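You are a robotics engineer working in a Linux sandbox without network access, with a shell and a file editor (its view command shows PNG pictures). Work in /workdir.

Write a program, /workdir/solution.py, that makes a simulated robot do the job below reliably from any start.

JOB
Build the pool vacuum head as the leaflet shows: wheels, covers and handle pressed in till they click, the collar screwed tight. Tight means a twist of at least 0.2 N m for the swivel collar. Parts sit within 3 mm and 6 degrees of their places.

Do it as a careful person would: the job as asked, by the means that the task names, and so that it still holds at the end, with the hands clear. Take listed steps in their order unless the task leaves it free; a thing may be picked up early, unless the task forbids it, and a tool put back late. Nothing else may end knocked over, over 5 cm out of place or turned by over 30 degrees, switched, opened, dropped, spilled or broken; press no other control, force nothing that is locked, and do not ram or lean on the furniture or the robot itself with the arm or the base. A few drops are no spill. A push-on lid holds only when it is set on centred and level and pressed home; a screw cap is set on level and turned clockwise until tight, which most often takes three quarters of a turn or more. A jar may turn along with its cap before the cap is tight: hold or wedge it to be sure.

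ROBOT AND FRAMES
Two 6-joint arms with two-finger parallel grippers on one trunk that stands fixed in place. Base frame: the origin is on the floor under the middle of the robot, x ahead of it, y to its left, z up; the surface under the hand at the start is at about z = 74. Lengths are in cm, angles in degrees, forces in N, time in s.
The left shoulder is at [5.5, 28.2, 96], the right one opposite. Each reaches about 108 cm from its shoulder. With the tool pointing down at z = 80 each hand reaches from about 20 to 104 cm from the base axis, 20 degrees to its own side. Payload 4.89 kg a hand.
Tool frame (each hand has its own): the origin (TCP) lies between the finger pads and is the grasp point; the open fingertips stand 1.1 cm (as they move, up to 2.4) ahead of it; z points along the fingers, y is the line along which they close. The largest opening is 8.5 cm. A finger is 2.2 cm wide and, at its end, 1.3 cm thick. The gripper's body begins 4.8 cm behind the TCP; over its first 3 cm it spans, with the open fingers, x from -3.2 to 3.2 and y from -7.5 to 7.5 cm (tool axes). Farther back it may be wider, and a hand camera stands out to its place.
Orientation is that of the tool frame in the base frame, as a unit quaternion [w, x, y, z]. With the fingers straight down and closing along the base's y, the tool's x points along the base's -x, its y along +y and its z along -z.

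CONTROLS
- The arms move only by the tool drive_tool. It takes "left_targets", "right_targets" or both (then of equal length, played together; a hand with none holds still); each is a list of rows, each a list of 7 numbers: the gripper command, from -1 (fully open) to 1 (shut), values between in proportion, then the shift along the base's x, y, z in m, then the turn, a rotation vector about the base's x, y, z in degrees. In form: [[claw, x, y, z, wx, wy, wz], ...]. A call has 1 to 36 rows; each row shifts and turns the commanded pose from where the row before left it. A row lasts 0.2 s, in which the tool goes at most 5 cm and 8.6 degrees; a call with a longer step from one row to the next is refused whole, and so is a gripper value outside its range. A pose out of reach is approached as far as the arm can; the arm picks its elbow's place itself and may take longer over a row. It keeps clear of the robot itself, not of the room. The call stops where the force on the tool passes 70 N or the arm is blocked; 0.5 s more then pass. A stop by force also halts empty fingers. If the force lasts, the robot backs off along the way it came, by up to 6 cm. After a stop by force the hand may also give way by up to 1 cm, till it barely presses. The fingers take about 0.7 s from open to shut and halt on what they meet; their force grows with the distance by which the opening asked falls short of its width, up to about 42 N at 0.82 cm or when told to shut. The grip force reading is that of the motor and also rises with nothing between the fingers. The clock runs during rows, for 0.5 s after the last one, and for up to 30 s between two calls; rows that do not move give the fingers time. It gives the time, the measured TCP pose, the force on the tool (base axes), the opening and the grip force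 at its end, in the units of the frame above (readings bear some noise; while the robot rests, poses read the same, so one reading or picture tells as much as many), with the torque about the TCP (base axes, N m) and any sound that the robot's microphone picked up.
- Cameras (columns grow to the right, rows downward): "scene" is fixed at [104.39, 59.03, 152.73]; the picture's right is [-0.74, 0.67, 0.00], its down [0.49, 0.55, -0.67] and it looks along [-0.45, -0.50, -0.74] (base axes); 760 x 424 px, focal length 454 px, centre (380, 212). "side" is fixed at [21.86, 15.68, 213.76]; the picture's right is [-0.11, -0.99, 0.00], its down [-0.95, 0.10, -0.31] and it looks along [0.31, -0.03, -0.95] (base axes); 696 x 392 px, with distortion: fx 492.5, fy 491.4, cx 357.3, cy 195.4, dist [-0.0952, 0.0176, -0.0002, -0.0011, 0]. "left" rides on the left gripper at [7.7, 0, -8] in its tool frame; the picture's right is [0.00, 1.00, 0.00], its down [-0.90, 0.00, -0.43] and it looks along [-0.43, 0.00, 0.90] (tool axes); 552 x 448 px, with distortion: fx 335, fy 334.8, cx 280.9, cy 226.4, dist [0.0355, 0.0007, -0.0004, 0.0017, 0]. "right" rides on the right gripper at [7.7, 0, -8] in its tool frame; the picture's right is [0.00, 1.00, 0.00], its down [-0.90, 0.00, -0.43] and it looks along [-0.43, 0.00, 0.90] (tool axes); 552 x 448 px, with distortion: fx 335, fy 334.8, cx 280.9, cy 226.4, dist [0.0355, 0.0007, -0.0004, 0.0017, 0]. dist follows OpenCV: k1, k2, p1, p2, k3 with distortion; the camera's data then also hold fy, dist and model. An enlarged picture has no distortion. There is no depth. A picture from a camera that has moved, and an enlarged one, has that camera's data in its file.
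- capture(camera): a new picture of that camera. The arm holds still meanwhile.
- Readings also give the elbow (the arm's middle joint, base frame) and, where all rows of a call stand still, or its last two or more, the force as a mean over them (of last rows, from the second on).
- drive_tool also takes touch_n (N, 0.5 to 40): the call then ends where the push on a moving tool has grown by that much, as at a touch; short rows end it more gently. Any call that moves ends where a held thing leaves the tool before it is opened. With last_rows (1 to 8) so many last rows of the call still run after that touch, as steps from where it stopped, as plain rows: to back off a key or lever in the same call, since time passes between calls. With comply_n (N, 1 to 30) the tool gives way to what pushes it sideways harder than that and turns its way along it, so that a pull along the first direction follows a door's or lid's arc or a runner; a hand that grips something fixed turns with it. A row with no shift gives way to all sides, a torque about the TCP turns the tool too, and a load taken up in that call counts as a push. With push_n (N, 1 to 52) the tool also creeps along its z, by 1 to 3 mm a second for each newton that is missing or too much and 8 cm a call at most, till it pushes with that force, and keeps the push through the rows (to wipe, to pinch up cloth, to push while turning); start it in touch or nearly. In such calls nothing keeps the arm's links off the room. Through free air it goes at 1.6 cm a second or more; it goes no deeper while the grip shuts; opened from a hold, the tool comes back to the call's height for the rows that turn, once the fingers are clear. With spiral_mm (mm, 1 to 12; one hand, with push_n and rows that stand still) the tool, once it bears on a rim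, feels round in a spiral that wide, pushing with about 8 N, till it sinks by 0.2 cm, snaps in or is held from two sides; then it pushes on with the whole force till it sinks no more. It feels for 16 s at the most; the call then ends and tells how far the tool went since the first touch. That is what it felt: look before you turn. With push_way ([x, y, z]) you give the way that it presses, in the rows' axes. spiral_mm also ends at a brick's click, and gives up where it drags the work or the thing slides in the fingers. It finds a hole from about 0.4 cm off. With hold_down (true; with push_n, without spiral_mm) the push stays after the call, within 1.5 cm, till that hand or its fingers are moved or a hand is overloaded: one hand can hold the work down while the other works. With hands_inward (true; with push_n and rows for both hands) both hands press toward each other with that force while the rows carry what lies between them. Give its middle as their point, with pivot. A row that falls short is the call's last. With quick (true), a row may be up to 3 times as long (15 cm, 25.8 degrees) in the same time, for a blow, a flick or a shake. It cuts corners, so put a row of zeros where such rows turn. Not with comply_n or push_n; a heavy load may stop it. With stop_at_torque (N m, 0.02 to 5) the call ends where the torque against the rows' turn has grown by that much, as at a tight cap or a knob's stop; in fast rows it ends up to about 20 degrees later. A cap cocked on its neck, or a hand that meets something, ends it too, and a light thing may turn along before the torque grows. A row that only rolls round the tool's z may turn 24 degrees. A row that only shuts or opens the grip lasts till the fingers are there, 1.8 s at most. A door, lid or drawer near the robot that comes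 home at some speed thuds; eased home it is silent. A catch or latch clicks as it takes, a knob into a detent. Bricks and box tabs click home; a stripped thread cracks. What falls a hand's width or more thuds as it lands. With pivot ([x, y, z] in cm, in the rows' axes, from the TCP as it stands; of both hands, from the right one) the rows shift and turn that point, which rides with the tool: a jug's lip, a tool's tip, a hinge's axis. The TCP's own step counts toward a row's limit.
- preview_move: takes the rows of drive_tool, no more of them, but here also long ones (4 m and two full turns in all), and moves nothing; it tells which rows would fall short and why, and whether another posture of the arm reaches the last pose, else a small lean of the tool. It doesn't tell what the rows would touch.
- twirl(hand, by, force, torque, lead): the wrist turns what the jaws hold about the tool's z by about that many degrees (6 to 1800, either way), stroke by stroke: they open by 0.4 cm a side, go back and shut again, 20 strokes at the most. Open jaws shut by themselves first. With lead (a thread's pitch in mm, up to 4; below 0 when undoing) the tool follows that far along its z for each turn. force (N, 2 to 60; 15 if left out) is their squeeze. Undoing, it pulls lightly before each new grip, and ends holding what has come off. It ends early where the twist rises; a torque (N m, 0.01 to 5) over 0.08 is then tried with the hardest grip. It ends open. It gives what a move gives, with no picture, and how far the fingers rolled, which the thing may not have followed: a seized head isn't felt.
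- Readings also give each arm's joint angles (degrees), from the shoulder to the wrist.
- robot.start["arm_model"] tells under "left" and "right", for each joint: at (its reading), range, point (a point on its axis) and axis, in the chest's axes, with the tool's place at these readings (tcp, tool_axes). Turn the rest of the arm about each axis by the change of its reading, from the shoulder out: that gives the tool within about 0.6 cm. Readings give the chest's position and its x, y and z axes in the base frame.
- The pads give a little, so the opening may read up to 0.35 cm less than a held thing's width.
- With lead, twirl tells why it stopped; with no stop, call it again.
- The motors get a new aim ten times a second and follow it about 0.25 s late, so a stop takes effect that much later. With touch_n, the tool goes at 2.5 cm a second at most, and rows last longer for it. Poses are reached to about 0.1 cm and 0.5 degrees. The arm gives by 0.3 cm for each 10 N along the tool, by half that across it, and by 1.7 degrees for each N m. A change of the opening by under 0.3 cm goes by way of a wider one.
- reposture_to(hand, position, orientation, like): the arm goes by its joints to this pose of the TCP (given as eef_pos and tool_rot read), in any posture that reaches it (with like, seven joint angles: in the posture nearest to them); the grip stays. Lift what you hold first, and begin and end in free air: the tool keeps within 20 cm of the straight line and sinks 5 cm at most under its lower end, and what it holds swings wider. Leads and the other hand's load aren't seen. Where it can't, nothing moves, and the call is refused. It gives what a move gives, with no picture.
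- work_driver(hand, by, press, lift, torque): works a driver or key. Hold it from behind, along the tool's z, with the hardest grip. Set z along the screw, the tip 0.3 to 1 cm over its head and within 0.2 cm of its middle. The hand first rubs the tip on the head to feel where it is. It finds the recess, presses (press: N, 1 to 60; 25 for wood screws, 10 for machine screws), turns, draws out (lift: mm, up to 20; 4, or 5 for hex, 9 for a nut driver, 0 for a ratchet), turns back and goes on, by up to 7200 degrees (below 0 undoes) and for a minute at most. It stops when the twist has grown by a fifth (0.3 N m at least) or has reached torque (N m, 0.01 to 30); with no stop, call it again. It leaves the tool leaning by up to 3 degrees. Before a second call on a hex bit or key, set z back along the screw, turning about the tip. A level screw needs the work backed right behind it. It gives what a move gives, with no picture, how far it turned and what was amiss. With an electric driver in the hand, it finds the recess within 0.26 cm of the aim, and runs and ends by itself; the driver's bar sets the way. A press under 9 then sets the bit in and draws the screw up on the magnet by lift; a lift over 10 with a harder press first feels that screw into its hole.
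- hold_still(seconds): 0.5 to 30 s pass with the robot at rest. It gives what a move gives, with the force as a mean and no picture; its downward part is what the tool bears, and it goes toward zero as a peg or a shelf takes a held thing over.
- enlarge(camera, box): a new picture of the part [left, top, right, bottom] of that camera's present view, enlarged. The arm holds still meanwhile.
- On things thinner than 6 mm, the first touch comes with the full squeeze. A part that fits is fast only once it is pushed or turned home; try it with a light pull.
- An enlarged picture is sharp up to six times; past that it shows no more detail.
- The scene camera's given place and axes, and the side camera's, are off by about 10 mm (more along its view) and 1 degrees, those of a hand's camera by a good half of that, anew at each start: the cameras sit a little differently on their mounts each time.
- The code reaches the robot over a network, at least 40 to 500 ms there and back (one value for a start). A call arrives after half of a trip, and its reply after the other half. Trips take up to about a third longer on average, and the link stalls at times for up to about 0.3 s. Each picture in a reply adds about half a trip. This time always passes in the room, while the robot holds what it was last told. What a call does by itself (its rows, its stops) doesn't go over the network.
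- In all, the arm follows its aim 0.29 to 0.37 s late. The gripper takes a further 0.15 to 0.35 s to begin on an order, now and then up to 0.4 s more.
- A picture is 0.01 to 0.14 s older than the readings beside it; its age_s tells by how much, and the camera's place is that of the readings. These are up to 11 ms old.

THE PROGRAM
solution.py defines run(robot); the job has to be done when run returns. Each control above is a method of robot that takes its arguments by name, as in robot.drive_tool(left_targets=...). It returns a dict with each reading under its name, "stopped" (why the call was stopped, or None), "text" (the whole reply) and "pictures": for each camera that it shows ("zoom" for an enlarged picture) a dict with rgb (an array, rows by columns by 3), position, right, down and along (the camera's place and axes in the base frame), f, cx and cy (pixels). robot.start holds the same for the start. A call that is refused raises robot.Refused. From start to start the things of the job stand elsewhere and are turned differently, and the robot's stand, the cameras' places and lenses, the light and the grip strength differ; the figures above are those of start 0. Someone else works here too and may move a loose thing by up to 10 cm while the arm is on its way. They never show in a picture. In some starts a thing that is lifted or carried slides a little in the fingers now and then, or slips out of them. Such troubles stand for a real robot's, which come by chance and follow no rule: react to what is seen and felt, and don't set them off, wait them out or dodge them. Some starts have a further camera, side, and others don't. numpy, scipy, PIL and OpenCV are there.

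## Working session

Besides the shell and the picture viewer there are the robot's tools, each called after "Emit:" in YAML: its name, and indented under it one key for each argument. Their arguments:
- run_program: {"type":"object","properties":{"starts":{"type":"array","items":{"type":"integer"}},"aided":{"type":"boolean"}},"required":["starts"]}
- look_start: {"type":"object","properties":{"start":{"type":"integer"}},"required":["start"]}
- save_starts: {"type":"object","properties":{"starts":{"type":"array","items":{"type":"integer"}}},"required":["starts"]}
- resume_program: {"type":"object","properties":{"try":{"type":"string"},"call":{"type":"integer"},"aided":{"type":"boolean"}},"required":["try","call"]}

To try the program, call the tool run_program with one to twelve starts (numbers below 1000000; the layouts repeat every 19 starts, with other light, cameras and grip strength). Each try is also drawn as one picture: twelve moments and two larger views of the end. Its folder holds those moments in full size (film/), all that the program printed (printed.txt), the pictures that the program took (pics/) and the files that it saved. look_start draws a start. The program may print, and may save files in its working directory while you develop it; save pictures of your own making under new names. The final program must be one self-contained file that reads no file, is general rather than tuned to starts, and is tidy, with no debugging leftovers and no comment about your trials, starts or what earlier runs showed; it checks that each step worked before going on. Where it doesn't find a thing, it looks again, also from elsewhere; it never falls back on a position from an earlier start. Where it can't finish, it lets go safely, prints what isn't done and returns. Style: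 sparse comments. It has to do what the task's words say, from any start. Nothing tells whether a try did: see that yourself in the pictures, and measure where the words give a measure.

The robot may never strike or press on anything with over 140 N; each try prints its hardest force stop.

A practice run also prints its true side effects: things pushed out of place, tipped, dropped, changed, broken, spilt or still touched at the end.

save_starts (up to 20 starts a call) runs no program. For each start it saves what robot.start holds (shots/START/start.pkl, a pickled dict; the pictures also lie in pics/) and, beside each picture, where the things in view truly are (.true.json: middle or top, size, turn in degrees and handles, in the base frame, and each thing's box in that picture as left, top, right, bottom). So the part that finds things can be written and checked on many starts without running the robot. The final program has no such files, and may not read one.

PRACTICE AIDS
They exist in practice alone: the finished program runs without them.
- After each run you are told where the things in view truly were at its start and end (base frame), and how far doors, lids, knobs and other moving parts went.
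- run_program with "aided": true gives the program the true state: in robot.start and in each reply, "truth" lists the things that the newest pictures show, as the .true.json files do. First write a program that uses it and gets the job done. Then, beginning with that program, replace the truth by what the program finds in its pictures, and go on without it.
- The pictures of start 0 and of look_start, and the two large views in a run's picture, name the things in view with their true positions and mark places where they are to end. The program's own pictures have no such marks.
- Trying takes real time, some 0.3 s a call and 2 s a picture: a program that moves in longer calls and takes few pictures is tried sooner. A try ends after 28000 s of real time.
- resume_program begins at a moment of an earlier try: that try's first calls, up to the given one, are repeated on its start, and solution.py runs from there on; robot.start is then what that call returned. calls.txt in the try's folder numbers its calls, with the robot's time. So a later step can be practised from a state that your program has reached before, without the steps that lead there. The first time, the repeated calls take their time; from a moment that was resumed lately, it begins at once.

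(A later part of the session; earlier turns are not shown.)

```bash
cd /workdir && cat src/c_vision.py src/d_arm.py
```

```text
# ---------------------------------------------------------------- vision

class View:
    """A picture without distortion; mount is the camera's offset from its stated place, blockers are in the way."""

    def __init__(self, picture, mount, blockers=()):
        rgb = picture['rgb']
        self.f, self.centre = picture['f'], np.array([picture['cx'], picture['cy']])
        if picture.get('dist') is not None:
            lens = np.array([[self.f, 0, picture['cx']], [0, picture.get('fy', self.f), picture['cy']], [0, 0, 1]])
            plain = lens.copy()
            plain[1, 1] = self.f
            maps = cv2.initUndistortRectifyMap(lens, np.array(picture['dist'], float), None, plain,
                                               rgb.shape[1::-1], cv2.CV_32FC1)
            rgb = cv2.remap(rgb, *maps, cv2.INTER_LINEAR, borderMode=cv2.BORDER_REPLICATE)
        self.smooth = cv2.GaussianBlur(rgb.astype(np.float32), (0, 0), 0.8)
        self.size = np.array(rgb.shape[1::-1])
        u, _, vt = np.linalg.svd(np.stack([picture[k] for k in ('right', 'down', 'along')], 1))
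        self.stated = pose(picture['position'], u @ vt)
        self.mount = mount
        self.blockers = blockers
        self.update()

    def update(self):
        self.T = self.stated @ self.mount
        self.back, self.eye = inverse(self.T), self.T[:3, 3]
        self.blocked = self.silhouette(self.blockers)
        self.blocked[:6], self.blocked[-6:], self.blocked[:, :6], self.blocked[:, -6:] = 1, 1, 1, 1

    def silhouette(self, bodies):
        """A mask of the convex bodies, each given by points."""
        mask = np.zeros(self.size[::-1], np.uint8)
        for points in bodies:
            pixels, depth = self.project(points)
            if (depth > 2).any():
                cv2.fillConvexPoly(mask, cv2.convexHull(pixels[depth > 2].round().astype(np.int32)), 1)
        return mask

    def colours(self):
        """Masks of the colours, judged against the green of the table."""
        light = np.log(self.smooth + 8)
        green = light[..., 1] - (light[..., 0] + light[..., 2]) / 2
        sample = self.smooth[(green > 0.08) & (np.abs(light[..., 2] - light[..., 0]) < 0.3)][::7]
        table = np.median(sample, 0) + 8 if len(sample) else np.array([130.0, 150, 130])
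        cool = (self.smooth[..., 2] + 8) * table[0] / table[2] - (self.smooth[..., 0] + 8)
        blue, wood = cool > 30, (cool < -20) & (cool < -0.25 * self.smooth[..., 0])
        grey = (green < 0.55 * np.log(table[1] / np.sqrt(table[0] * table[2]))) & ~blue & ~wood
        return {'blue': blue, 'wood': wood, 'grey': grey, 'table': ~(grey | blue | wood),
                'white': grey & (self.smooth[..., 1] > table[1])}

    def edge_distances(self):
        """For each of eight directions of the normal, each pixel's distance to such an edge."""
        dx, dy = (cv2.Sobel(self.smooth, cv2.CV_32F, k, 1 - k) for k in (1, 0))
        edges = cv2.Canny(dx.astype(np.int16), dy.astype(np.int16), 20, 36, L2gradient=True) > 0
        twice = np.arctan2(2 * (dx * dy).sum(2), (dx * dx - dy * dy).sum(2))
        chosen = [edges & (np.cos(twice - k * np.pi / 4) > 0.75) for k in range(8)]
        distances = [cv2.distanceTransform(np.uint8(~mask), cv2.DIST_L2, 3) for mask in chosen]
        return np.uint8(np.minimum(distances, 255).round())

    def project(self, points):
        q = apply(self.back, points)
        depth = np.maximum(q[..., 2], 1e-3)
        return self.f * q[..., :2] / depth[..., None] + self.centre, depth

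    def rays(self, pixels):
        flat = (pixels - self.centre) / self.f
        return np.concatenate([flat, np.ones_like(flat[..., :1])], -1) @ self.T[:3, :3].T

    def cells(self, points):
        """Row and column of each point; those outside the picture fall on its blocked border."""
        pixels = np.clip(self.project(points)[0] + 0.5, 0, self.size - 1).astype(int)
        return pixels[..., 1], pixels[..., 0]

    def sees(self, points, others=()):
        return (self.blocked[self.cells(points)] == 0) & ~hidden(points, self.eye, others)

    def outline(self, shape, T, others=()):
        """Visible edge points of a shape: own coordinates, pixels, normals in the picture, cm per pixel."""
        edges = shape.outline(apply(inverse(T), self.eye))
        edges = edges[self.sees(apply(T, edges[:, :3]), others)]
        pixels, depth = self.project(apply(T, edges[:, :3]))
        ahead, _ = self.project(apply(T, edges[:, :3] + 0.01 * edges[:, 3:]))
        return edges[:, :3], pixels, unit(ahead - pixels)[:, ::-1] * [1, -1], depth / self.f

    def sample(self, image, pixels):
        pixels = pixels.astype(np.float32)
        return cv2.remap(image, pixels[..., 0], pixels[..., 1], cv2.INTER_LINEAR, borderMode=cv2.BORDER_REPLICATE)

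    def nearest_edges(self, pixels, normals, reach):
        """For each pixel, the offset along its normal to the likeliest edge, and that edge's clearness."""
        count = int(min(np.ceil(reach.max()), 60)) + 2
        steps = np.arange(-count, count + 1.0)
        across = pixels[:, None] + steps[:, None] * normals[:, None]
        along = 1.5 * normals[:, None, ::-1] * [1, -1]
        lanes = [self.sample(self.smooth, across + k * along) for k in (-1, 0, 1)]
        slope = np.linalg.norm(np.gradient(sum(lanes) / 3, axis=1), axis=2)
        askew = np.linalg.norm(lanes[2] - lanes[0], axis=2) / 3
        peak = (slope[:, 1:-1] >= slope[:, :-2]) & (slope[:, 1:-1] > slope[:, 2:])
        clear = np.clip(slope - 1.5 * askew - 1.0, 0, None)[:, 1:-1]
        clear = peak * clear / (clear + 4)
        best = np.argmax(clear * np.exp(-(steps[1:-1] / reach[:, None]) ** 2), 1)
        rows = np.arange(len(pixels))
        a, b, c = (slope[rows, best + k] for k in range(3))
        offset = steps[best + 1] + np.clip(0.5 * (a - c) / np.minimum(a - 2 * b + c, -1e-6), -0.5, 0.5)
        return offset, clear[rows, best] * (np.abs(offset) < 1.5 * reach)

    def match(self, shape, T, reach, others=()):
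        """Edge points of the shape, each with the normal of the sight plane through its edge in the picture."""
        points, pixels, normals, scale = self.outline(shape, T, others)
        if not len(points):
            return points, points, scale, scale
        offset, clear = self.nearest_edges(pixels, normals, np.maximum(reach / scale, 1.5))
        found = pixels + offset[:, None] * normals
        planes = unit(np.cross(self.rays(found), self.rays(found + normals[:, ::-1] * [1, -1])))
        return points, planes, clear, scale


def edge_weights(miss, clear, scale, reach):
    spread = np.maximum(0.35 * reach, 0.7 * scale)
    return clear / (1 + (miss / spread) ** 2) ** 2 / (0.08 ** 2 + scale ** 2)


def stiffness(shift, tilt, R=np.eye(3)):
    """Weights that hold a pose within the given spreads along and about the axes R."""
    weights = np.zeros((6, 6))
    weights[:3, :3] = R @ np.diag(np.ones(3) / np.square(shift)) @ R.T
    weights[3:, 3:] = R @ np.diag(np.ones(3) / np.radians(tilt) ** 2) @ R.T
    return weights


FREE = stiffness(2, 30)
LEVEL = stiffness((5, 5, 0.005), (0.02, 0.02, 60))
SETTLED = stiffness((1, 1, 0.08), 30)


def fit(shape, T, views, reaches, held=LEVEL, others=()):
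    """Moves the pose till the shape's edges lie on the edges in the views."""
    start, spin = T, np.r_[0, 0, 0, T[:3, :3] @ shape.axis]
    held = held + 1e8 * np.outer(spin, spin)
    for reach in reaches:
        matches = [(view.eye, *view.match(shape, T, reach, others)) for view in views]
        for _ in range(4):
            drift = np.r_[T[:3, 3] - start[:3, 3], cv2.Rodrigues(T[:3, :3] @ start[:3, :3].T)[0].ravel()]
            H, g = held.copy(), held @ drift
            for eye, points, planes, clear, scale in matches:
                arms = points @ T[:3, :3].T
                miss = ((arms + T[:3, 3] - eye) * planes).sum(1)
                J = np.hstack([planes, np.cross(arms, planes)])
                JW = J.T * edge_weights(miss, clear, scale, reach)
                H, g = H + JW @ J, g + JW @ miss
            T = twisted(T, -np.linalg.solve(H, g))
    return T


def search(shape, poses, shifts, views, others=(), slack=0.4):
    """Tries each pose at each shift against the edges in the views; the best first, as (score, pose)."""
    found = []
    for T in poses:
        total, count = np.zeros(len(shifts)), 10
        for view in views:
            outline = view.outline(shape, T, others)
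            points, _, normals, scale = (rows[::len(rows) // int(15 * shape.radius + 20) + 1] for rows in outline)
            way = np.rint(np.arctan2(normals[:, 1], normals[:, 0]) * 8 / np.pi).astype(int) % 8
            rows, columns = view.cells(apply(T, points) + shifts[:, None])
            miss = view.edge_distances[way, rows, columns] * scale
            total += np.maximum(1 - (miss / np.hypot(slack, 1.5 * scale)) ** 2, 0).sum(1)
            count += len(points)
        found.append((total.max() / count, shifted(T, shifts[total.argmax()])))
    return sorted(found, key=lambda item: -item[0])


def agreement(shape, T, views, others=()):
    """How well the shape's visible edges show in the views, from 0 to 1."""
    total, count = 0.0, 20
    for view in views:
        points, planes, clear, scale = view.match(shape, T, 0.08, others)
        miss = ((apply(T, points) - view.eye) * planes).sum(1)
        total += (np.minimum(1.5 * clear, 1) * np.exp(-0.5 * (miss / np.maximum(0.06, scale)) ** 2)).sum()
        count += len(points)
    return total / count


def calibrate(shape, poses, views):
    """From a level shape's pose as each view shows it: its true pose, and the camera's mount."""
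    mount, T = views[0].mount, pose(poses[0][:3, 3], turn(EZ, yaw_of(poses[0])))
    prior = np.zeros((12, 12))
    prior[:6, :6], prior[6:, 6:] = stiffness(5, (0.02, 0.02, 60)), stiffness(1, 1)
    for reach in (None, 0.2, 0.12, 0.08):
        matches = []
        for view, seen_at in zip(views, poses):
            points, planes, clear, scale = view.match(shape, T if reach else seen_at, reach or 0.1)
            matches.append((view, points, planes @ view.T[:3, :3], clear, scale))
        for _ in range(4):
            drift = np.r_[np.zeros(6), mount[:3, 3], cv2.Rodrigues(mount[:3, :3])[0].ravel()]
            H, g = prior.copy(), prior @ drift
            for view, points, planes, clear, scale in matches:
                camera, R = view.stated @ mount, view.stated[:3, :3]
                planes = planes @ camera[:3, :3].T
                arms = points @ T[:3, :3].T
                sights = arms + T[:3, 3] - camera[:3, 3]
                miss = (sights * planes).sum(1)
                J = np.hstack([planes, np.cross(arms, planes), -planes @ R, -np.cross(sights, planes) @ R])
                JW = J.T * edge_weights(miss, clear, scale, reach or 10)
                H, g = H + JW @ J, g + JW @ miss
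            step = -np.linalg.solve(H, g)
            T = twisted(T, step[:6])
            mount[:] = twisted(mount, step[6:])
        for view in views:
            view.update()
    return T


def ground_plan(views, colour, grid, masks=None):
    """For each point of the grid, the share of the views seeing it that show the colour there."""
    shown, seen = np.zeros((2, *grid.shape[:2]), np.float32)
    for view, mask in zip(views, masks or [view.blocked for view in views]):
        cells = view.cells(grid)
        visible = mask[cells] == 0
        seen += visible
        shown += visible & view.colours[colour][cells]
    return shown / (seen + 0.3)


def level_grid(centre, span, step):
    points = centre + lattice((span, span, 0), step)
    return points.reshape(int(np.sqrt(len(points))), -1, 3)


def sweep(views, marks, centre, span, yaws, step=1.0):
    """The level pose near centre whose marks (colour, weight, points) best show their colours, with its score."""
    reach = int(span / step)
    rim = int(max(np.linalg.norm(points[:, :2], axis=1).max() for _, _, points in marks) / step) + 1
    scores = np.zeros((len(yaws), 2 * reach + 1, 2 * reach + 1), np.float32)
    for colour, weight, points in marks:
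        for z in np.unique(points[:, 2]):
            grid = level_grid(centre + z * EZ, (reach + rim) * step, step)
            plan = weight / len(points) * ground_plan(views, colour, grid)
            for score, yaw in zip(scores, yaws):
                for i, j, _ in np.rint(points[points[:, 2] == z] @ turn(EZ, yaw).T / step).astype(int) + rim:
                    score += plan[i:i + 2 * reach + 1, j:j + 2 * reach + 1]
    k, i, j = np.unravel_index(scores.argmax(), scores.shape)
    return pose(centre + step * np.array([i - reach, j - reach, 0]), turn(EZ, yaws[k])), scores.max()


# ---------------------------------------------------------------- arms

DOWN = np.diag([-1.0, 1, -1])
CAMERA_AT, CAMERA_AXIS = np.array([7.7, 0, -8]), unit(np.array([-0.43, 0, 0.9]))
ARM_OFFSET, WRIST_LINK, WRIST_BACK = 13.4, 10.0, 24.2
LONGEST, SHORTEST, MOST_ROLL, WIDEST = 80.9, 18.0, 170, 8.5

Posture = namedtuple('Posture', 'spare roll wound joints')


def fingertip(gap):
    return 2.42 - 0.0315 * max(gap - 2, 0) ** 2


def gripper(gap):
    """Fingers, knuckles, body and, last, the camera, in the tool frame."""
    tip, solids = fingertip(gap), []
    for s in (-1, 1):
        solids += [Solid((1.1, 0.675, 1.9), (0, s * (gap / 2 + 0.675), tip - 1.9)),
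                   Solid((1.8, 1.5, 1.2), (0, s * (gap / 2 + 1.7), tip - 4.7))]
    return Shape(solids + [Solid((2.0, 1.6, 3.0), (0, s * 5.9, -6.6)) for s in (-1, 1)] + [
        Solid((3.2, 4.3, 3.0), (0, 0, -7.8)), Solid((4.5, 5.0), (0, 0, -15.0)),
        Solid((1.5, 2.0, 2.3), (-4.0, 0, -10.2)), Solid((3.7, 2.2, 2.5), (6.7, 0, -9.7))], step=3)


TWIRLING = Shape([Solid((7.8, 2), (*BOSS, 8)), Solid((11, 3.5), (*BOSS, 12)), Solid((7, 12), (*BOSS, 26))], step=2)
GRIPPERS = {quarter: gripper(quarter / 4) for quarter in range(35)}


def gripper_at(gap):
    return GRIPPERS[int(np.clip(round(4 * gap), 0, 34))]


def facing(yaw, pitch=0, roll=0):
    """A tool orientation; a positive pitch turns the fingers toward the camera's side."""
    return turn(EZ, yaw) @ turn(EY, pitch) @ turn(EX, roll) @ DOWN


def lean_and_yaw(T):
    lean = aligning(-EZ, T[:3, 2])
    return turn_vector(lean), yaw_of(lean.T @ T[:3, :3] @ DOWN)


def looking_at(target, distance, R):
    return pose(target - R @ (CAMERA_AT + distance * CAMERA_AXIS), R)


class Trouble(Exception):
    """A step did not go as planned."""


SETBACKS = Trouble, ValueError, cv2.error


class Rig:
    """The robot and its newest readings."""

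    def __init__(self, robot):
        self.robot, self.reading, self.mover = robot, robot.start, None

    def call(self, control, **arguments):
        try:
            reply = getattr(self.robot, control)(**arguments)
        except self.robot.Refused as refusal:
            self.mover = None
            if control != 'hold_still':
                self.call('hold_still', seconds=0.5)  # a call may be broken off midway
            raise Trouble(f'{control} was refused: {refusal}') from refusal
        if 'left_eef_pos' in reply:
            self.reading = reply
        return reply


class Hand:
    def __init__(self, rig, side):
        self.rig, self.side = rig, side
        self.sign = 1 if side == 'left' else -1
        self.base = np.array(rig.reading['chest position']) + rig.reading['arm_model'][side]['point'][0]
        self.mount = np.eye(4)
        self.opening = WIDEST
        self.aim = self.lately = self.T
        self.heard = ''
        self.part, self.width = None, 0
        self.barred = [(self.base[0] + 12, -self.base[1], 33)]  # circles the wrist keeps out of; first the other arm

    def read(self, name):
        return self.rig.reading[f'{self.side}_{name}']

    @property
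    def T(self):
        w, *v = self.read('tool_rot')
        return pose(self.read('eef_pos'), Rotation.from_quat([*v, w]).as_matrix())

    @property
    def gap(self):
        return self.read('finger_gap')

    @property
    def holds(self):
        return self.part is not None and self.width - 0.7 < self.gap < self.width + 0.4

    def solve(self, T):
        """For tool poses: the reach to spare, the last joint's roll, the wound-up yaw, points on wrist and forearm."""
        z = T[..., :3, 2]
        wrist = T[..., :3, 3] - WRIST_BACK * z - self.base
        far = np.maximum(np.hypot(wrist[..., 0], wrist[..., 1]), ARM_OFFSET)
        heading = np.arctan2(wrist[..., 1], wrist[..., 0]) + self.sign * np.arcsin(ARM_OFFSET / far)
        left = np.stack([-np.sin(heading), np.cos(heading), 0 * heading], -1)
        link = unit(np.cross(z, left))
        knee = wrist - WRIST_LINK * link
        end = knee + self.sign * ARM_OFFSET * left
        span = np.linalg.norm(end, axis=-1)
        roll = np.degrees(np.arctan2((link * T[..., :3, 1]).sum(-1), -(link * T[..., :3, 0]).sum(-1)))
        spare = np.where((span > SHORTEST) & (np.abs(roll) < MOST_ROLL), LONGEST - span, -np.inf)
        joints = np.stack([wrist, knee, (knee + end) / 2, end, 0.85 * end + 2 * EZ], -2) + self.base
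        return Posture(spare, roll, np.degrees(heading) - roll, joints)

    def unbarred(self, posture):
        circles = np.array(self.barred)
        return (np.linalg.norm(posture.joints[..., :1, :2] - circles[:, :2], axis=-1) > circles[:, 2]).all(-1)

    def between(self, A, B, step):
        """Poses on the straight way from A to B, turning the way that the wrist has room for."""
        (lean_a, yaw_a), (lean_b, yaw_b) = lean_and_yaw(A), lean_and_yaw(B)
        spin = yaw_b - yaw_a
        spin += 360 * round((self.solve(B).wound - self.solve(A).wound - spin) / 360)
        count = int(np.ceil(max(apart(A, B) / step, (abs(spin) + np.linalg.norm(lean_b - lean_a)) / 8.3, 1)))
        return [pose(A[:3, 3] + t * (B[:3, 3] - A[:3, 3]),
                     turn(lean_a + t * (lean_b - lean_a), 1) @ facing(yaw_a + t * spin))
                for t in np.arange(1, count + 1) / count]

    def take_over(self):
        """While the other arm moves, this one's aim is reset to where it stands."""
        if self.rig.mover is not self:
            self.rig.mover, self.aim = self, self.T

    def drive(self, rows, **options):
        claw = 1 - 2 * self.opening / WIDEST
        rows = [[float(value) for value in (claw, *row)] for row in rows]
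        reply = self.rig.call('drive_tool', **{f'{self.side}_targets': rows}, **options)
        self.heard += str(reply.get('heard') or '')
        return reply['stopped']

    def follow(self, poses, **options):
        """Drives through the poses; returns why it stopped short, if it did."""
        self.take_over()
        for first in range(0, len(poses), 36):
            path = [self.aim] + poses[first:first + 36]
            stopped = self.drive([np.r_[(B[:3, 3] - A[:3, 3]) / 100, turn_vector(B[:3, :3] @ A[:3, :3].T)]
                                  for A, B in zip(path, path[1:])], **options)
            reached = int(np.argmin([apart(T, self.T) for T in path])) if stopped else len(path) - 1
            self.lately = path[max(reached - 4, 0)]
            if stopped:
                self.settle(path[reached], unit(path[-1][:3, 3] - path[0][:3, 3]))
                return stopped
            self.settle(path[-1])
        return None

    def settle(self, goal, stopped_along=np.zeros(3)):
        """Each move lands a little off by chance, so only part of the miss is taken as lasting."""
        miss = self.T[:3, 3] - goal[:3, 3]
        askew = turn_vector(self.T[:3, :3] @ goal[:3, :3].T)
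        if np.linalg.norm(miss) > 1.5 or np.linalg.norm(askew) > 3:
            self.aim = self.T
        else:
            short = (miss @ stopped_along) * stopped_along
            self.aim = turned(shifted(goal, short + 0.35 * (miss - short)), turn(askew, 0.35))

    def go(self, T, step=4.5, **options):
        self.take_over()
        return self.follow(self.between(self.aim, T, step), **options)

    def grip(self, opening):
        self.take_over()
        self.opening = float(np.clip(opening, 0, WIDEST))
        self.drive([np.zeros(6)])

    def twirl(self, **options):
        """Returns why it stopped, if it did; the fingers end open."""
        try:
            reply = self.rig.call('twirl', hand=self.side, **options)
        except Trouble:
            self.grip(self.opening)
            raise
        self.rig.mover, self.aim, self.opening = self, self.T, min(self.gap, WIDEST)
        DEBUG('  twirl', reply['stopped'], reply['fingers rolled'], self.T[:3, 3], self.gap, self.read('joint angles')[-1])
        return str(reply['stopped'])

    def view(self, picture=None):
        picture = picture or self.rig.call('capture', camera=self.side)['pictures'][self.side]
        *in_sight, _ = gripper_at(self.gap).skins
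        return View(picture, self.mount, [apply(self.T, skin) for skin in in_sight])

    def within_reach(self, T):
        """The pose, drawn toward the arm's base as far as need be."""
        while -np.inf < (spare := self.solve(T).spare) < 0.1 and np.linalg.norm((self.base - T[:3, 3])[:2]) > 40:
            T = shifted(T, (0.2 - spare) * unit((self.base - T[:3, 3]) * [1, 1, 0]))
        return T

    def bearing(self, point):
        x, y, _ = point - self.base
        return np.degrees(np.arctan2(y, x))
```

```bash
cd /workdir && cat src/e_scene.py src/f_plan.py
```

```text
# ---------------------------------------------------------------- what lies on the table

TILTS = [turn(R @ EX, 28) for R in turns(EZ, 8)]
EDGE_ROOM = 14


class Part:
    def __init__(self, kind, T):
        self.kind, self.T = kind, T


def footprint(shape, T):
    return cv2.convexHull(apply(T, shape.skin)[:, :2].astype(np.float32))


def clearest(views, point, count, others=()):
    """The nearest views that have the surroundings of the point in sight, those with nothing before it first."""
    around = point + lattice((2, 2, 0), 2)
    open_views = [view for view in views if view.sees(around).mean() > 0.75]
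    return sorted(open_views, key=lambda view: np.linalg.norm(view.eye - point)
                  + 30 * hidden(around, view.eye, others).mean())[:count]


def likeness(shape, T, views, others):
    """How well edges and colour bear out a part: grey within its outline, and no unexplained grey just outside."""
    inside, outside = [], []
    for view in views:
        mask = view.silhouette(apply(T, skin) for skin in shape.skins)
        rim = cv2.dilate(mask, np.ones((13, 13))) > cv2.dilate(mask, np.ones((5, 5)))
        known = view.silhouette(apply(U, skin) for other, U in others if other is not PLATE for skin in other.skins)
        inside.append(view.colours['grey'][mask > view.blocked])
        outside.append(view.colours['grey'][rim > view.blocked | known])
    inside, outside = (np.r_[np.concatenate(flags), 0].mean() for flags in (inside, outside))
    return agreement(shape, T, views, others) * min(2.5 * inside, 1) * (1 - 0.7 * outside)


class Scene:
    def __init__(self):
        self.plate = None
        self.top = None
        self.fixtures = []
        self.loose = []
        self.fitted = []
        self.leads = []

    @property
    def table(self):
        return self.plate[2, 3] - PLATE_HEIGHT

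    def on_plate(self, but=()):
        return [(part.kind.shape, self.plate @ part.T) for part in self.fitted if part not in but]

    def parts_near(self, point, reach, but=()):
        things = self.on_plate(but) + [(part.kind.shape, part.T) for part in self.loose if part not in but]
        return [(shape, T) for shape, T in things if np.linalg.norm(T[:3, 3] - point) < reach + shape.radius]

    def leaflets(self):
        return [(shape, T) for shape, T, _ in self.fixtures if shape is LEAFLET]

    def unfastened(self, seat):
        """The fitted parts round a seat that have not clicked in and that no later part covers."""
        near = [part for part in self.fitted if apart(part.T, seat) < 3]
        return [part for part in near if not part.kind.clicks and part.kind is near[-1].kind]

    def missing(self):
        known = [part.kind for part in self.loose + self.fitted]
        return [kind for kind in KINDS if known.count(kind) < len(kind.seats)]

    def open_seats(self, kind):
        return [seat for seat in kind.seats if not any(p.kind is kind and apart(p.T, seat) < 1 for p in self.fitted)]

    def loosen(self, parts):
        for part in parts:
            self.fitted.remove(part)
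            self.loose.append(Part(part.kind, self.plate @ part.T))

    def lose(self, part):
        self.loose.remove(part)
        self.leads.append(part.T[:3, 3])

    def review(self, view):
        """Forgets the loose parts whose places the view shows to be bare."""
        for part in self.loose[:]:
            sight = view.eye - part.T[:3, 3]
            points = apply(part.T, part.kind.shape.skin)
            if np.linalg.norm(sight) < 50 and angle_between(sight, EZ) < 55 and view.sees(points).mean() > 0.8:
                if view.colours['grey'][view.silhouette([points]) > view.blocked].mean() < 0.15:
                    DEBUG('gone', part.kind.name, part.T[:3, 3])
                    self.lose(part)

    def obstacles(self, but=(), beside=()):
        """Points on everything that stands on the table, each with the room to leave round it."""
        things = [(shape, T, 0) for shape, T in [(PLATE, self.plate), *self.on_plate(but)]] + [*self.fixtures, *beside]
        things += [(part.kind.shape, part.T, 0.15) for part in self.loose if part not in but]
        return np.vstack([np.c_[apply(T, shape.skin), np.full(len(shape.skin), pad)] for shape, T, pad in things])

    def from_edge(self, point):
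        return cv2.pointPolygonTest(self.top, (float(point[0]), float(point[1])), True)

    def inward(self, point):
        """The shift that takes a point well away from the table's edges."""
        low, high = self.top.min(0)[0] + EDGE_ROOM, self.top.max(0)[0] - EDGE_ROOM
        return np.r_[np.clip(point[:2], low, high) - point[:2], 0]

    def overhangs(self, points):
        """Whether any of the points juts out past the table's ends, where the room is not known."""
        (near, right), (_, left) = self.top.min(0)[0], self.top.max(0)[0]
        beyond = np.maximum(points[..., 1] - left, right - points[..., 1])
        return (beyond > 3 + 1.5 * np.maximum(near + 12 - points[..., 0], 0)).any(-1)

    def plate_in(self, view, span, depth=0.0, either_way=False, hiding=()):
        """The plate's pose as one view shows it, sought up to span aside and depth along the line of sight."""
        T, shape = self.plate, PLATE.carrying([(part.kind.shape, part.T) for part in self.fitted])
        if span:
            T, _ = sweep([view], PLATE_MARKS, T[:3, 3], span, yaw_of(T) + 2 * np.arange(-span, span + 1), 0.5)
        sight = unit(view.eye - T[:3, 3])
        shifts = np.vstack([lattice((1.2, 1.2, 0), 0.3) + k * sight for k in lattice((depth, 0, 0), 0.8)[:, 0]])
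        poses = [turned(T, turn(EZ, a + b)) for a in (0, 180)[:1 + either_way] for b in (-4, -2, 0, 2, 4)]
        held = stiffness((2, 2, depth + 0.03), (0.3 * depth + 0.02, 0.3 * depth + 0.02, 10))
        fits = [fit(shape, T, [view], (0.4, 0.2, 0.12), held, hiding)
                for _, T in search(shape, poses, shifts, [view], hiding)[:2]]
        return max(((agreement(shape, T, [view], hiding), T) for T in fits), key=lambda item: item[0])

    def calibrate_on(self, views):
        """Fits the plate and the camera's mount to the views, the clearest first; True where all agree."""
        for span, depth in ((8, 3.2), (4, 1.6), (4, 1.6)):
            found = [self.plate_in(view, span, depth, either_way=True) for view in views]
            best = max(score for score, _ in found)
            chosen = [(T, view) for (score, T), view in zip(found, views) if score > 0.75 * best]
            self.plate = calibrate(PLATE, *zip(*chosen))
            for view in views:
                view.update()
            scores = [agreement(PLATE, self.plate, [view]) for view in views]
            DEBUG('calibrated', len(chosen), self.plate[:3, 3], yaw_of(self.plate), views[0].mount[:3, 3], np.array(scores))
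            if len(chosen) == len(views) and min(scores) > 0.48:
                return True
        return min(scores) > 0.48

    def find_fixtures(self, views):
        centre = self.plate[:3, 3] - PLATE_HEIGHT * EZ
        self.fixtures = []
        for shape, marks, yaws, pad in ((LEAFLET, LEAFLET_MARKS, range(-60, 61, 4), LEAFLET_PADS),
                                        (HOLDER, HOLDER_MARKS, range(0, 180, 5), 0.05)):
            T, score = sweep(views, marks, centre, 60, yaws)
            DEBUG('fixture', T[:3, 3], yaw_of(T), score)
            if score > 0.4:
                self.fixtures.append((shape, fit(shape, T, clearest(views, T[:3, 3], 5), (1, 0.5, 0.25)), pad))
        grid = level_grid(centre, 90, 1)
        green = np.uint8(cv2.GaussianBlur(ground_plan(views, 'table', grid), (0, 0), 0.7) > 0.5)
        _, labels, sizes, _ = cv2.connectedComponentsWithStats(cv2.dilate(green, np.ones((5, 5))))
        largest = labels == 1 + sizes[1:, cv2.CC_STAT_AREA].argmax()
        self.top = cv2.convexHull(grid[largest & (green > 0)][:, :2].astype(np.float32))

    def grey_plan(self, views, grid):
        """Where on the grid something grey or white stands."""
        corners = np.c_[self.top[:, 0], np.full(len(self.top), self.table)]
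        border = np.vstack([line(a, b, 2)[:, :3] for a, b in zip(corners, np.roll(corners, 1, 0))])
        leaflet = [apply(T, shape.skin) for shape, T in self.leaflets()]
        masks = [cv2.dilate(view.blocked | view.silhouette(leaflet) | 1 - view.silhouette([border]), np.ones((11, 11)))
                 for view in views]
        share = np.maximum(*(ground_plan(views, 'grey', grid + z * EZ, masks) for z in (1.75, 3.1)))
        plan = np.uint8(cv2.GaussianBlur(share, (0, 0), 0.8) > 0.45)
        cv2.drawContours(plan, cv2.findContours(plan, cv2.RETR_EXTERNAL, cv2.CHAIN_APPROX_NONE)[0], -1, 1, -1)
        return plan

    def recognise(self, places, kinds, views, fallen):
        """The likeliest part at one of the places, with its score; a fallen one may lie any way and higher up."""
        seed = places.mean(0)
        others = self.parts_near(seed, 6) + self.leaflets()
        views = clearest(views, seed + 1.5 * EZ, 4, others)
        if not views:
            return 0, None
        shifts = np.vstack([places - seed + z * EZ for z in ((0, 0.7, 1.4, 2.0) if fallen else (0,))])

        def likeliest(choices, count):
            guesses = [(score, kind, T) for kind, poses in choices
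                       for score, T in search(kind.shape, poses, shifts, views[:3], others)[:2]]
            return [(kind, T) for _, kind, T in sorted(guesses, key=lambda guess: -guess[0])[:count]]

        def leaning(kind, T):
            T = fit(kind.shape, T, views, (0.5, 0.3, 0.2, 0.12), FREE, others)
            return 0.9 * likeness(kind.shape, T, views, others), Part(kind, T)

        choices = [(kind, [shifted(T, seed) for T in headings]) for kind in kinds
                   for headings in (kind.headings if fallen or kind is WHEEL else kind.headings[:1])]
        found = []
        for kind, T in likeliest(choices, 8 if fallen else 5):
            T = fit(kind.shape, T, views, (0.4, 0.25, 0.15), LEVEL, others)
            found.append((likeness(kind.shape, T, views, others), Part(kind, T)))
            if (fallen or kind is WHEEL) and len(views) > 1:
                score, part = leaning(kind, T)
                if abs(part.T[2, 3] - T[2, 3]) > 0.5 or angle_between(part.T[2, :3], T[2, :3]) > 10:
                    found.append((score, part))
        if fallen and len(views) > 2 and max(score for score, _ in found) < 0.45:
            choices = [(kind, [shifted(turned(T, R), seed + 0.6 * EZ) for T in headings[::2] for R in TILTS])
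                       for kind in kinds if kind is not HANDLE for headings in kind.headings]
            found += [leaning(kind, T) for kind, T in likeliest(choices, 4)]
        DEBUG('seed', seed[:2], len(views), [(round(s, 2), p.kind.name) for s, p in sorted(found, key=lambda i: -i[0])[:4]])
        return max(found, key=lambda item: item[0])

    def find_parts(self, views, centre, span, fallen):
        """Adds the missing parts that the views show; returns the places of grey things not recognised."""
        step = 0.4
        grid = level_grid(np.array([*centre[:2], self.table]), span, step)
        plan = self.grey_plan(views, grid)

        def erase(shape, T):
            outline = np.rint((footprint(shape, T) - grid[0, 0, :2]) / step).astype(np.int32)[..., ::-1]
            cv2.fillConvexPoly(plan, outline, 0)
            cv2.polylines(plan, [outline], True, 0, 5)

        for thing in self.parts_near(centre, 2 * span):
            erase(*thing)
        doubts = []
        while self.missing():
            count, labels, sizes, _ = cv2.connectedComponentsWithStats(plan, connectivity=4)
            if count < 2 or sizes[1:, cv2.CC_STAT_AREA].max() * step ** 2 < 2:
                break
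            blob = labels == 1 + sizes[1:, cv2.CC_STAT_AREA].argmax()
            inner = cv2.distanceTransform(np.uint8(blob), cv2.DIST_L2, 3)
            spread = np.ones((9, 9) if fallen else (3, 3))
            places = grid[cv2.dilate(np.uint8(inner > min(0.7 * inner.max(), 3)), spread) > 0]
            score, part = self.recognise(places[::len(places) // 400 + 1], self.missing(), views, fallen)
            if score > 0.35 and all(apart(part.T, T) > 1.6 for _, T in self.parts_near(part.T[:3, 3], 3)):
                self.loose.append(part)
                erase(part.kind.shape, part.T)
            else:
                doubts.append(places.mean(0))
                plan[blob] = 0
        return doubts


# ---------------------------------------------------------------- planning

DEPTHS = ((1.2, 0), (0.85, 1), (0.55, 2), (0.33, 4), (0.1, 8), (-0.2, 16))
MOST_LEAN, FITTING_LEAN, LIFT, RELEASE = 65, 25, 8.0, 0.9
ROOMY, SNUG = 0.24, 0.05
CARRYING_LEVELS, CARRYING_STEP = (2, 3, 4, 5, 6, 8.5, 13.5, 22, 33), 2.5

Grasps = namedtuple('Grasps', 'poses widths costs')
Plan = namedtuple('Plan', 'cost hand part grasp width margin')


@functools.cache
def grasps(kind):
    """Tool poses in the part's frame at which only the pads touch it."""
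    found = []
    for point, closing, width, cost in kind.grips:
        for R in turns(closing, 36):
            ahead = -R[:, 2]
            for depth, shallow in DEPTHS[:4] if kind in (WHEEL, SWIVEL, HANDLE) else DEPTHS:
                G = pose(point + (depth - fingertip(width)) * ahead, np.c_[np.cross(closing, ahead), closing, ahead])
                found.append((G, width, cost + shallow))
    return Grasps(*map(np.array, zip(*found)))


def lean_of(T):
    return np.degrees(np.arccos(np.clip(-T[..., 2, 2], -1, 1)))


class Planner:
    """Chooses grasps and ways for one hand that keep clear of everything but the given parts."""

    def __init__(self, scene, hand, but=(), beside=()):
        self.scene, self.hand = scene, hand
        self.obstacles = scene.obstacles(but, beside)
        self.movable = self.obstacles[self.obstacles[:, 3] > 0.1]
        self.wound = hand.solve(hand.T).wound
        self.margin = SNUG if hand.part else ROOMY

    def costs(self, poses, most_lean=MOST_LEAN):
        """What each tool pose costs in lean, stretch and turning; infinite where it is out of reach."""
        costs, lean = np.full(poses.shape[:-2], np.inf), lean_of(poses)
        chosen = lean <= most_lean
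        low, high = (self.hand.solve(poses[chosen] + np.outer([0, 0, z, 0], [0, 0, 0, 1])) for z in (0, LIFT))
        spare = np.minimum(low.spare, high.spare)
        cost = 0.4 * lean[chosen] + 0.015 * np.abs(low.wound - self.wound) + 3 * np.clip(2 - spare, 0, 2)
        fine = (spare > 0.3) & (np.abs(low.roll) < 160) & (low.joints[..., 2].min(-1) > self.scene.table + 8)
        costs[chosen] = np.where(fine & self.hand.unbarred(low) & ~self.scene.overhangs(low.joints), cost, np.inf)
        return costs

    def arm_clear(self, T):
        posture = self.hand.solve(T)
        tall = self.obstacles[self.obstacles[:, 2] > posture.joints[:, 2].min() - 9]
        gaps = np.linalg.norm(tall[:, None, :3] - posture.joints, axis=2) - tall[:, 3:]
        return posture.spare > 0 and gaps.min(initial=9) > 6.5 and not self.scene.overhangs(posture.joints)

    def crowding(self, T, width, margin=None):
        """The cost of having the fingers at T and coming from above; infinite where something is in the way."""
        shut, opened, margin = gripper_at(width), gripper_at(width + RELEASE), margin or self.margin
        if shut.lowest(T) < self.scene.table + max(margin, 0) + 0.1 or shut.room(T, self.obstacles) < margin:
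            return np.inf
        above = [shifted(T, z * EZ) for z in (0, 1.5, 4, LIFT)]
        if any(opened.room(U, self.obstacles) < margin for U in above) or not self.arm_clear(T):
            return np.inf
        return 5 * (2 - opened.room(T, self.movable))

    def cheapest(self, poses, costs, width, limit=np.inf, margin=None):
        best = limit, None
        for k in np.argsort(costs)[:30]:
            if costs[k] >= best[0]:
                break
            cost = costs[k] + self.crowding(poses[k], width, margin)
            if cost < best[0]:
                best = cost, k
        return best

    def placing(self, kind, G, width, goal, limit=np.inf):
        """The cheapest of a goal's poses for a part held by the grasp G: (cost, the part's pose)."""
        turned_parts = (goal.rests[:, None] @ kind.likes).reshape(-1, 4, 4)
        upright = lean_of(turned_parts @ G) <= goal.most_lean
        targets = (goal.frames[:, None] @ turned_parts[upright]).reshape(-1, 4, 4)
        extra = goal.frame_costs[:, None] + np.repeat(goal.rest_costs, len(kind.likes))[upright]
        costs = self.costs(targets @ G) + extra.ravel() + goal.lean_cost * lean_of(targets @ G)
        cost, k = self.cheapest(targets @ G, costs, width, limit)
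        return cost, None if k is None else targets[k]

    def plan(self, part, goal, limit, margin):
        """The cheapest way under the limit to take the part to the goal; below 0 the margin lets the fingers brush."""
        kind, best = part.kind, None
        options = grasps(kind)
        picks = part.T @ kind.likes @ options.poses[:, None]
        pick_costs = self.costs(picks)
        leans = lean_of(goal.rests[:, None, None] @ kind.likes[:, None] @ options.poses).min(1)
        place_bounds = np.where(leans <= goal.most_lean, (0.4 + goal.lean_cost) * leans, np.inf)
        place_bounds = (place_bounds + goal.rest_costs[:, None]).min(0) + goal.frame_costs.min()
        bounds = options.costs + pick_costs.min(1) + place_bounds
        for g in np.argsort(bounds):
            if bounds[g] >= limit - 2:
                break
            G, width, cost = (column[g] for column in options)
            if gripper_at(width + 0.75).distance(apply(inverse(G), kind.shape.skin)).min() < 0.25:
                continue
            pick_cost, k = self.cheapest(picks[g], pick_costs[g], width, limit - cost - place_bounds[g], margin)
            if k is None:
                continue
            place_cost, target = self.placing(kind, G, width, goal, limit - cost - pick_cost)
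            if target is not None:
                limit = cost + pick_cost + place_cost
                best = Plan(limit, self.hand, part, kind.likes[k] @ G, width, margin)
        return best

    def bodies(self):
        carried = [(self.hand.part.kind.shape, self.hand.part.T)] if self.hand.part else []
        return [(gripper_at(max(self.hand.opening, self.hand.gap)), np.eye(4))] + carried

    def above_table(self, T):
        return min(shape.lowest(T @ H) for shape, H in self.bodies()) - self.scene.table

    def free(self, T):
        room = min(shape.room(T @ H, self.obstacles) for shape, H in self.bodies())
        return room > 1.2 and self.arm_clear(T)

    def raised(self, T, height):
        return self.hand.within_reach(shifted(T, max(height - self.above_table(T), 0) * EZ))

    def joined(self, stops):
        step = CARRYING_STEP if self.hand.part else 4.8
        return [T for A, B in zip(stops, stops[1:]) if not np.allclose(A, B) for T in self.hand.between(A, B, step)]

    def exposure(self, T):
        """The risk of a carried part's fall from T: it grows with the height and toward the table's edges."""
        return self.above_table(T) + np.square(self.scene.inward(T[:3, 3])).sum() / 20

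    def over_everything(self, track, limit):
        """The track with each pose raised as little as is safe, and what that costs; infinite past the limit."""
        levels, heights, cost = CARRYING_LEVELS if self.hand.part else CARRYING_LEVELS[-3:], [], 0
        for T in track:
            heights.append(next((height for height in levels if self.free(self.raised(T, height))), np.inf))
            cost += self.exposure(self.raised(T, heights[-1])) if heights[-1] < np.inf else np.inf
            if cost >= limit:
                return np.inf, None
        track = [self.raised(T, max(heights[max(k - 1, 0):k + 2])) for k, T in enumerate(track)]
        return cost if all(self.free(T) for T in track) else np.inf, track

    def route(self, goal):
        """Poses that take the hand to the goal: an empty one well above the parts, a carried part low and inland."""
        hand = self.hand
        hand.take_over()
        ways = [[]]
        if hand.part:
            most = np.linalg.norm((goal - hand.aim)[:2, 3]) / 2
            direct = [hand.aim] + self.joined([hand.aim, goal])
            ways.append([shifted(T, self.scene.inward(T[:3, 3]).clip(-most, most)) for T in (hand.aim, goal)])
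            ways += [[shifted(T, 9 * R @ EX)] for T in (direct[len(direct) // 2], hand.aim) for R in turns(EZ, 6)]
        near_side = self.scene.plate[:3, 3] - 8 * EX
        for choices in (ways, [[pose(near_side, facing(hand.bearing(near_side)))]]):
            best = np.inf, None
            for hubs in choices:
                track = [hand.aim] + self.joined([hand.aim, *hubs, goal])
                best = min(best, self.over_everything(track, best[0]), key=lambda choice: choice[0])
            if best[0] < np.inf:
                return self.joined([hand.aim, *best[1], goal])
        raise Trouble('there is no clear way')

    def rest_on_plate(self):
        """A tool pose with the shut fingertips on this hand's end of the plate, leaning away from the middle."""
        plate, poses, costs = self.scene.plate, [], []
        end = np.sign(plate[:3, 0] @ (self.hand.base - plate[:3, 3]))
        for lean, spin in itertools.product((25, 35, 15, 45), range(0, 360, 90)):
            T = plate @ pose((end * 14.5, 0, 0), facing(0, end * lean) @ turn(EZ, spin))
            T = shifted(T, -fingertip(0) * T[:3, 2])
            poses.append(shifted(T, (plate[2, 3] + 0.5 - gripper_at(0).lowest(T)) * EZ))
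            costs.append(abs(lean - 27) - 0.4 * lean)
        _, k = self.cheapest(np.array(poses), self.costs(np.array(poses)) + costs, 0)
        return None if k is None else shifted(poses[k], -0.5 * EZ)

    def over_collar(self, collar):
        """An upright tool pose with the fingers round the collar, where the wrist has room to turn both ways."""
        width = COLLAR.grips[0][2]
        poses = self.scene.plate @ collar.T @ COLLAR.likes @ pose((fingertip(width) - 0.45) * EZ, DOWN)
        _, k = self.cheapest(poses, self.costs(poses) + 0.03 * np.abs(self.hand.solve(poses).roll), width)
        return None if k is None else poses[k]

    def viewpoints(self, target, distance):
        """Free poses from which the camera sees the target, each from another side."""
        found, tall = [], [(part.kind.shape, part.T) for part in self.scene.loose if part.kind is HANDLE]
        for yaw in (0, -75, 75, -40, 40):
            poses = [looking_at(target, distance + extra, facing(self.hand.bearing(target) + yaw, pitch))
                     for extra in (0, 10) for pitch in (0, -15, -30)]
            found += [T for T in poses if self.above_table(T) > 13 and self.free(T)][:1]
        return sorted(found, key=lambda T: hidden(target + lattice((1, 1, 0), 1), apply(T, CAMERA_AT), tall).any())


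Goal = namedtuple('Goal', 'frames frame_costs rests rest_costs most_lean lean_cost')


def seat_goal(scene, seat, most_lean):
    return Goal(scene.plate[None], np.zeros(1), seat[None], np.zeros(1), most_lean, 0.6)


def table_goal(scene, part, fitter, away_from=()):
    """Free spots on the table: best near the part, in the fitter's reach, and upright or with its top toward it."""
    kind, spots = part.kind, []
    obstacles = scene.obstacles([part])
    tree = cKDTree(obstacles[obstacles[:, 2] < scene.table + 13, :2])
    for spot in np.array([*scene.plate[:2, 3], scene.table]) + lattice((39, 54, 0), 3):
        room = min(tree.query(spot[:2])[0], scene.from_edge(spot) - 1) - kind.shape.radius
        if room > 1 and all(np.linalg.norm((spot - place)[:2]) > 17 for place in away_from):
            too_far = max(np.linalg.norm((spot - fitter.base)[:2]) - 84, 0)
            exposed = 3 * max(5 - room, 0) + 0.7 * np.linalg.norm(scene.inward(spot))
            spots.append((3 * too_far + exposed + 0.1 * np.linalg.norm(spot - part.T[:3, 3]), spot))
    if not spots:
        raise Trouble('there is no free spot on the table')
    chosen = []
    for cost, spot in sorted(spots, key=lambda item: item[0]):
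        if len(chosen) < 24 and all(np.linalg.norm(spot - other) > 5 + len(chosen) / 2 for _, other in chosen):
            chosen.append((cost, spot))
    frames = [pose(spot, R) for _, spot in chosen for R in turns(EZ, 12)]
    frame_costs = np.repeat([cost for cost, _ in chosen], 12)
    if part.T[2, 2] < 0.9:
        frame_costs += [0.1 * angle_between(T[:2, 0], (fitter.base - T[:3, 3])[:2]) for T in frames]
    rests = np.array(kind.rests[::2] if kind is WHEEL else kind.rests)
    rest_costs = np.array([angle_between(rest[:3, 2], EZ) for rest in rests])
    return Goal(np.array(frames), frame_costs, rests, rest_costs, MOST_LEAN, 0)
```

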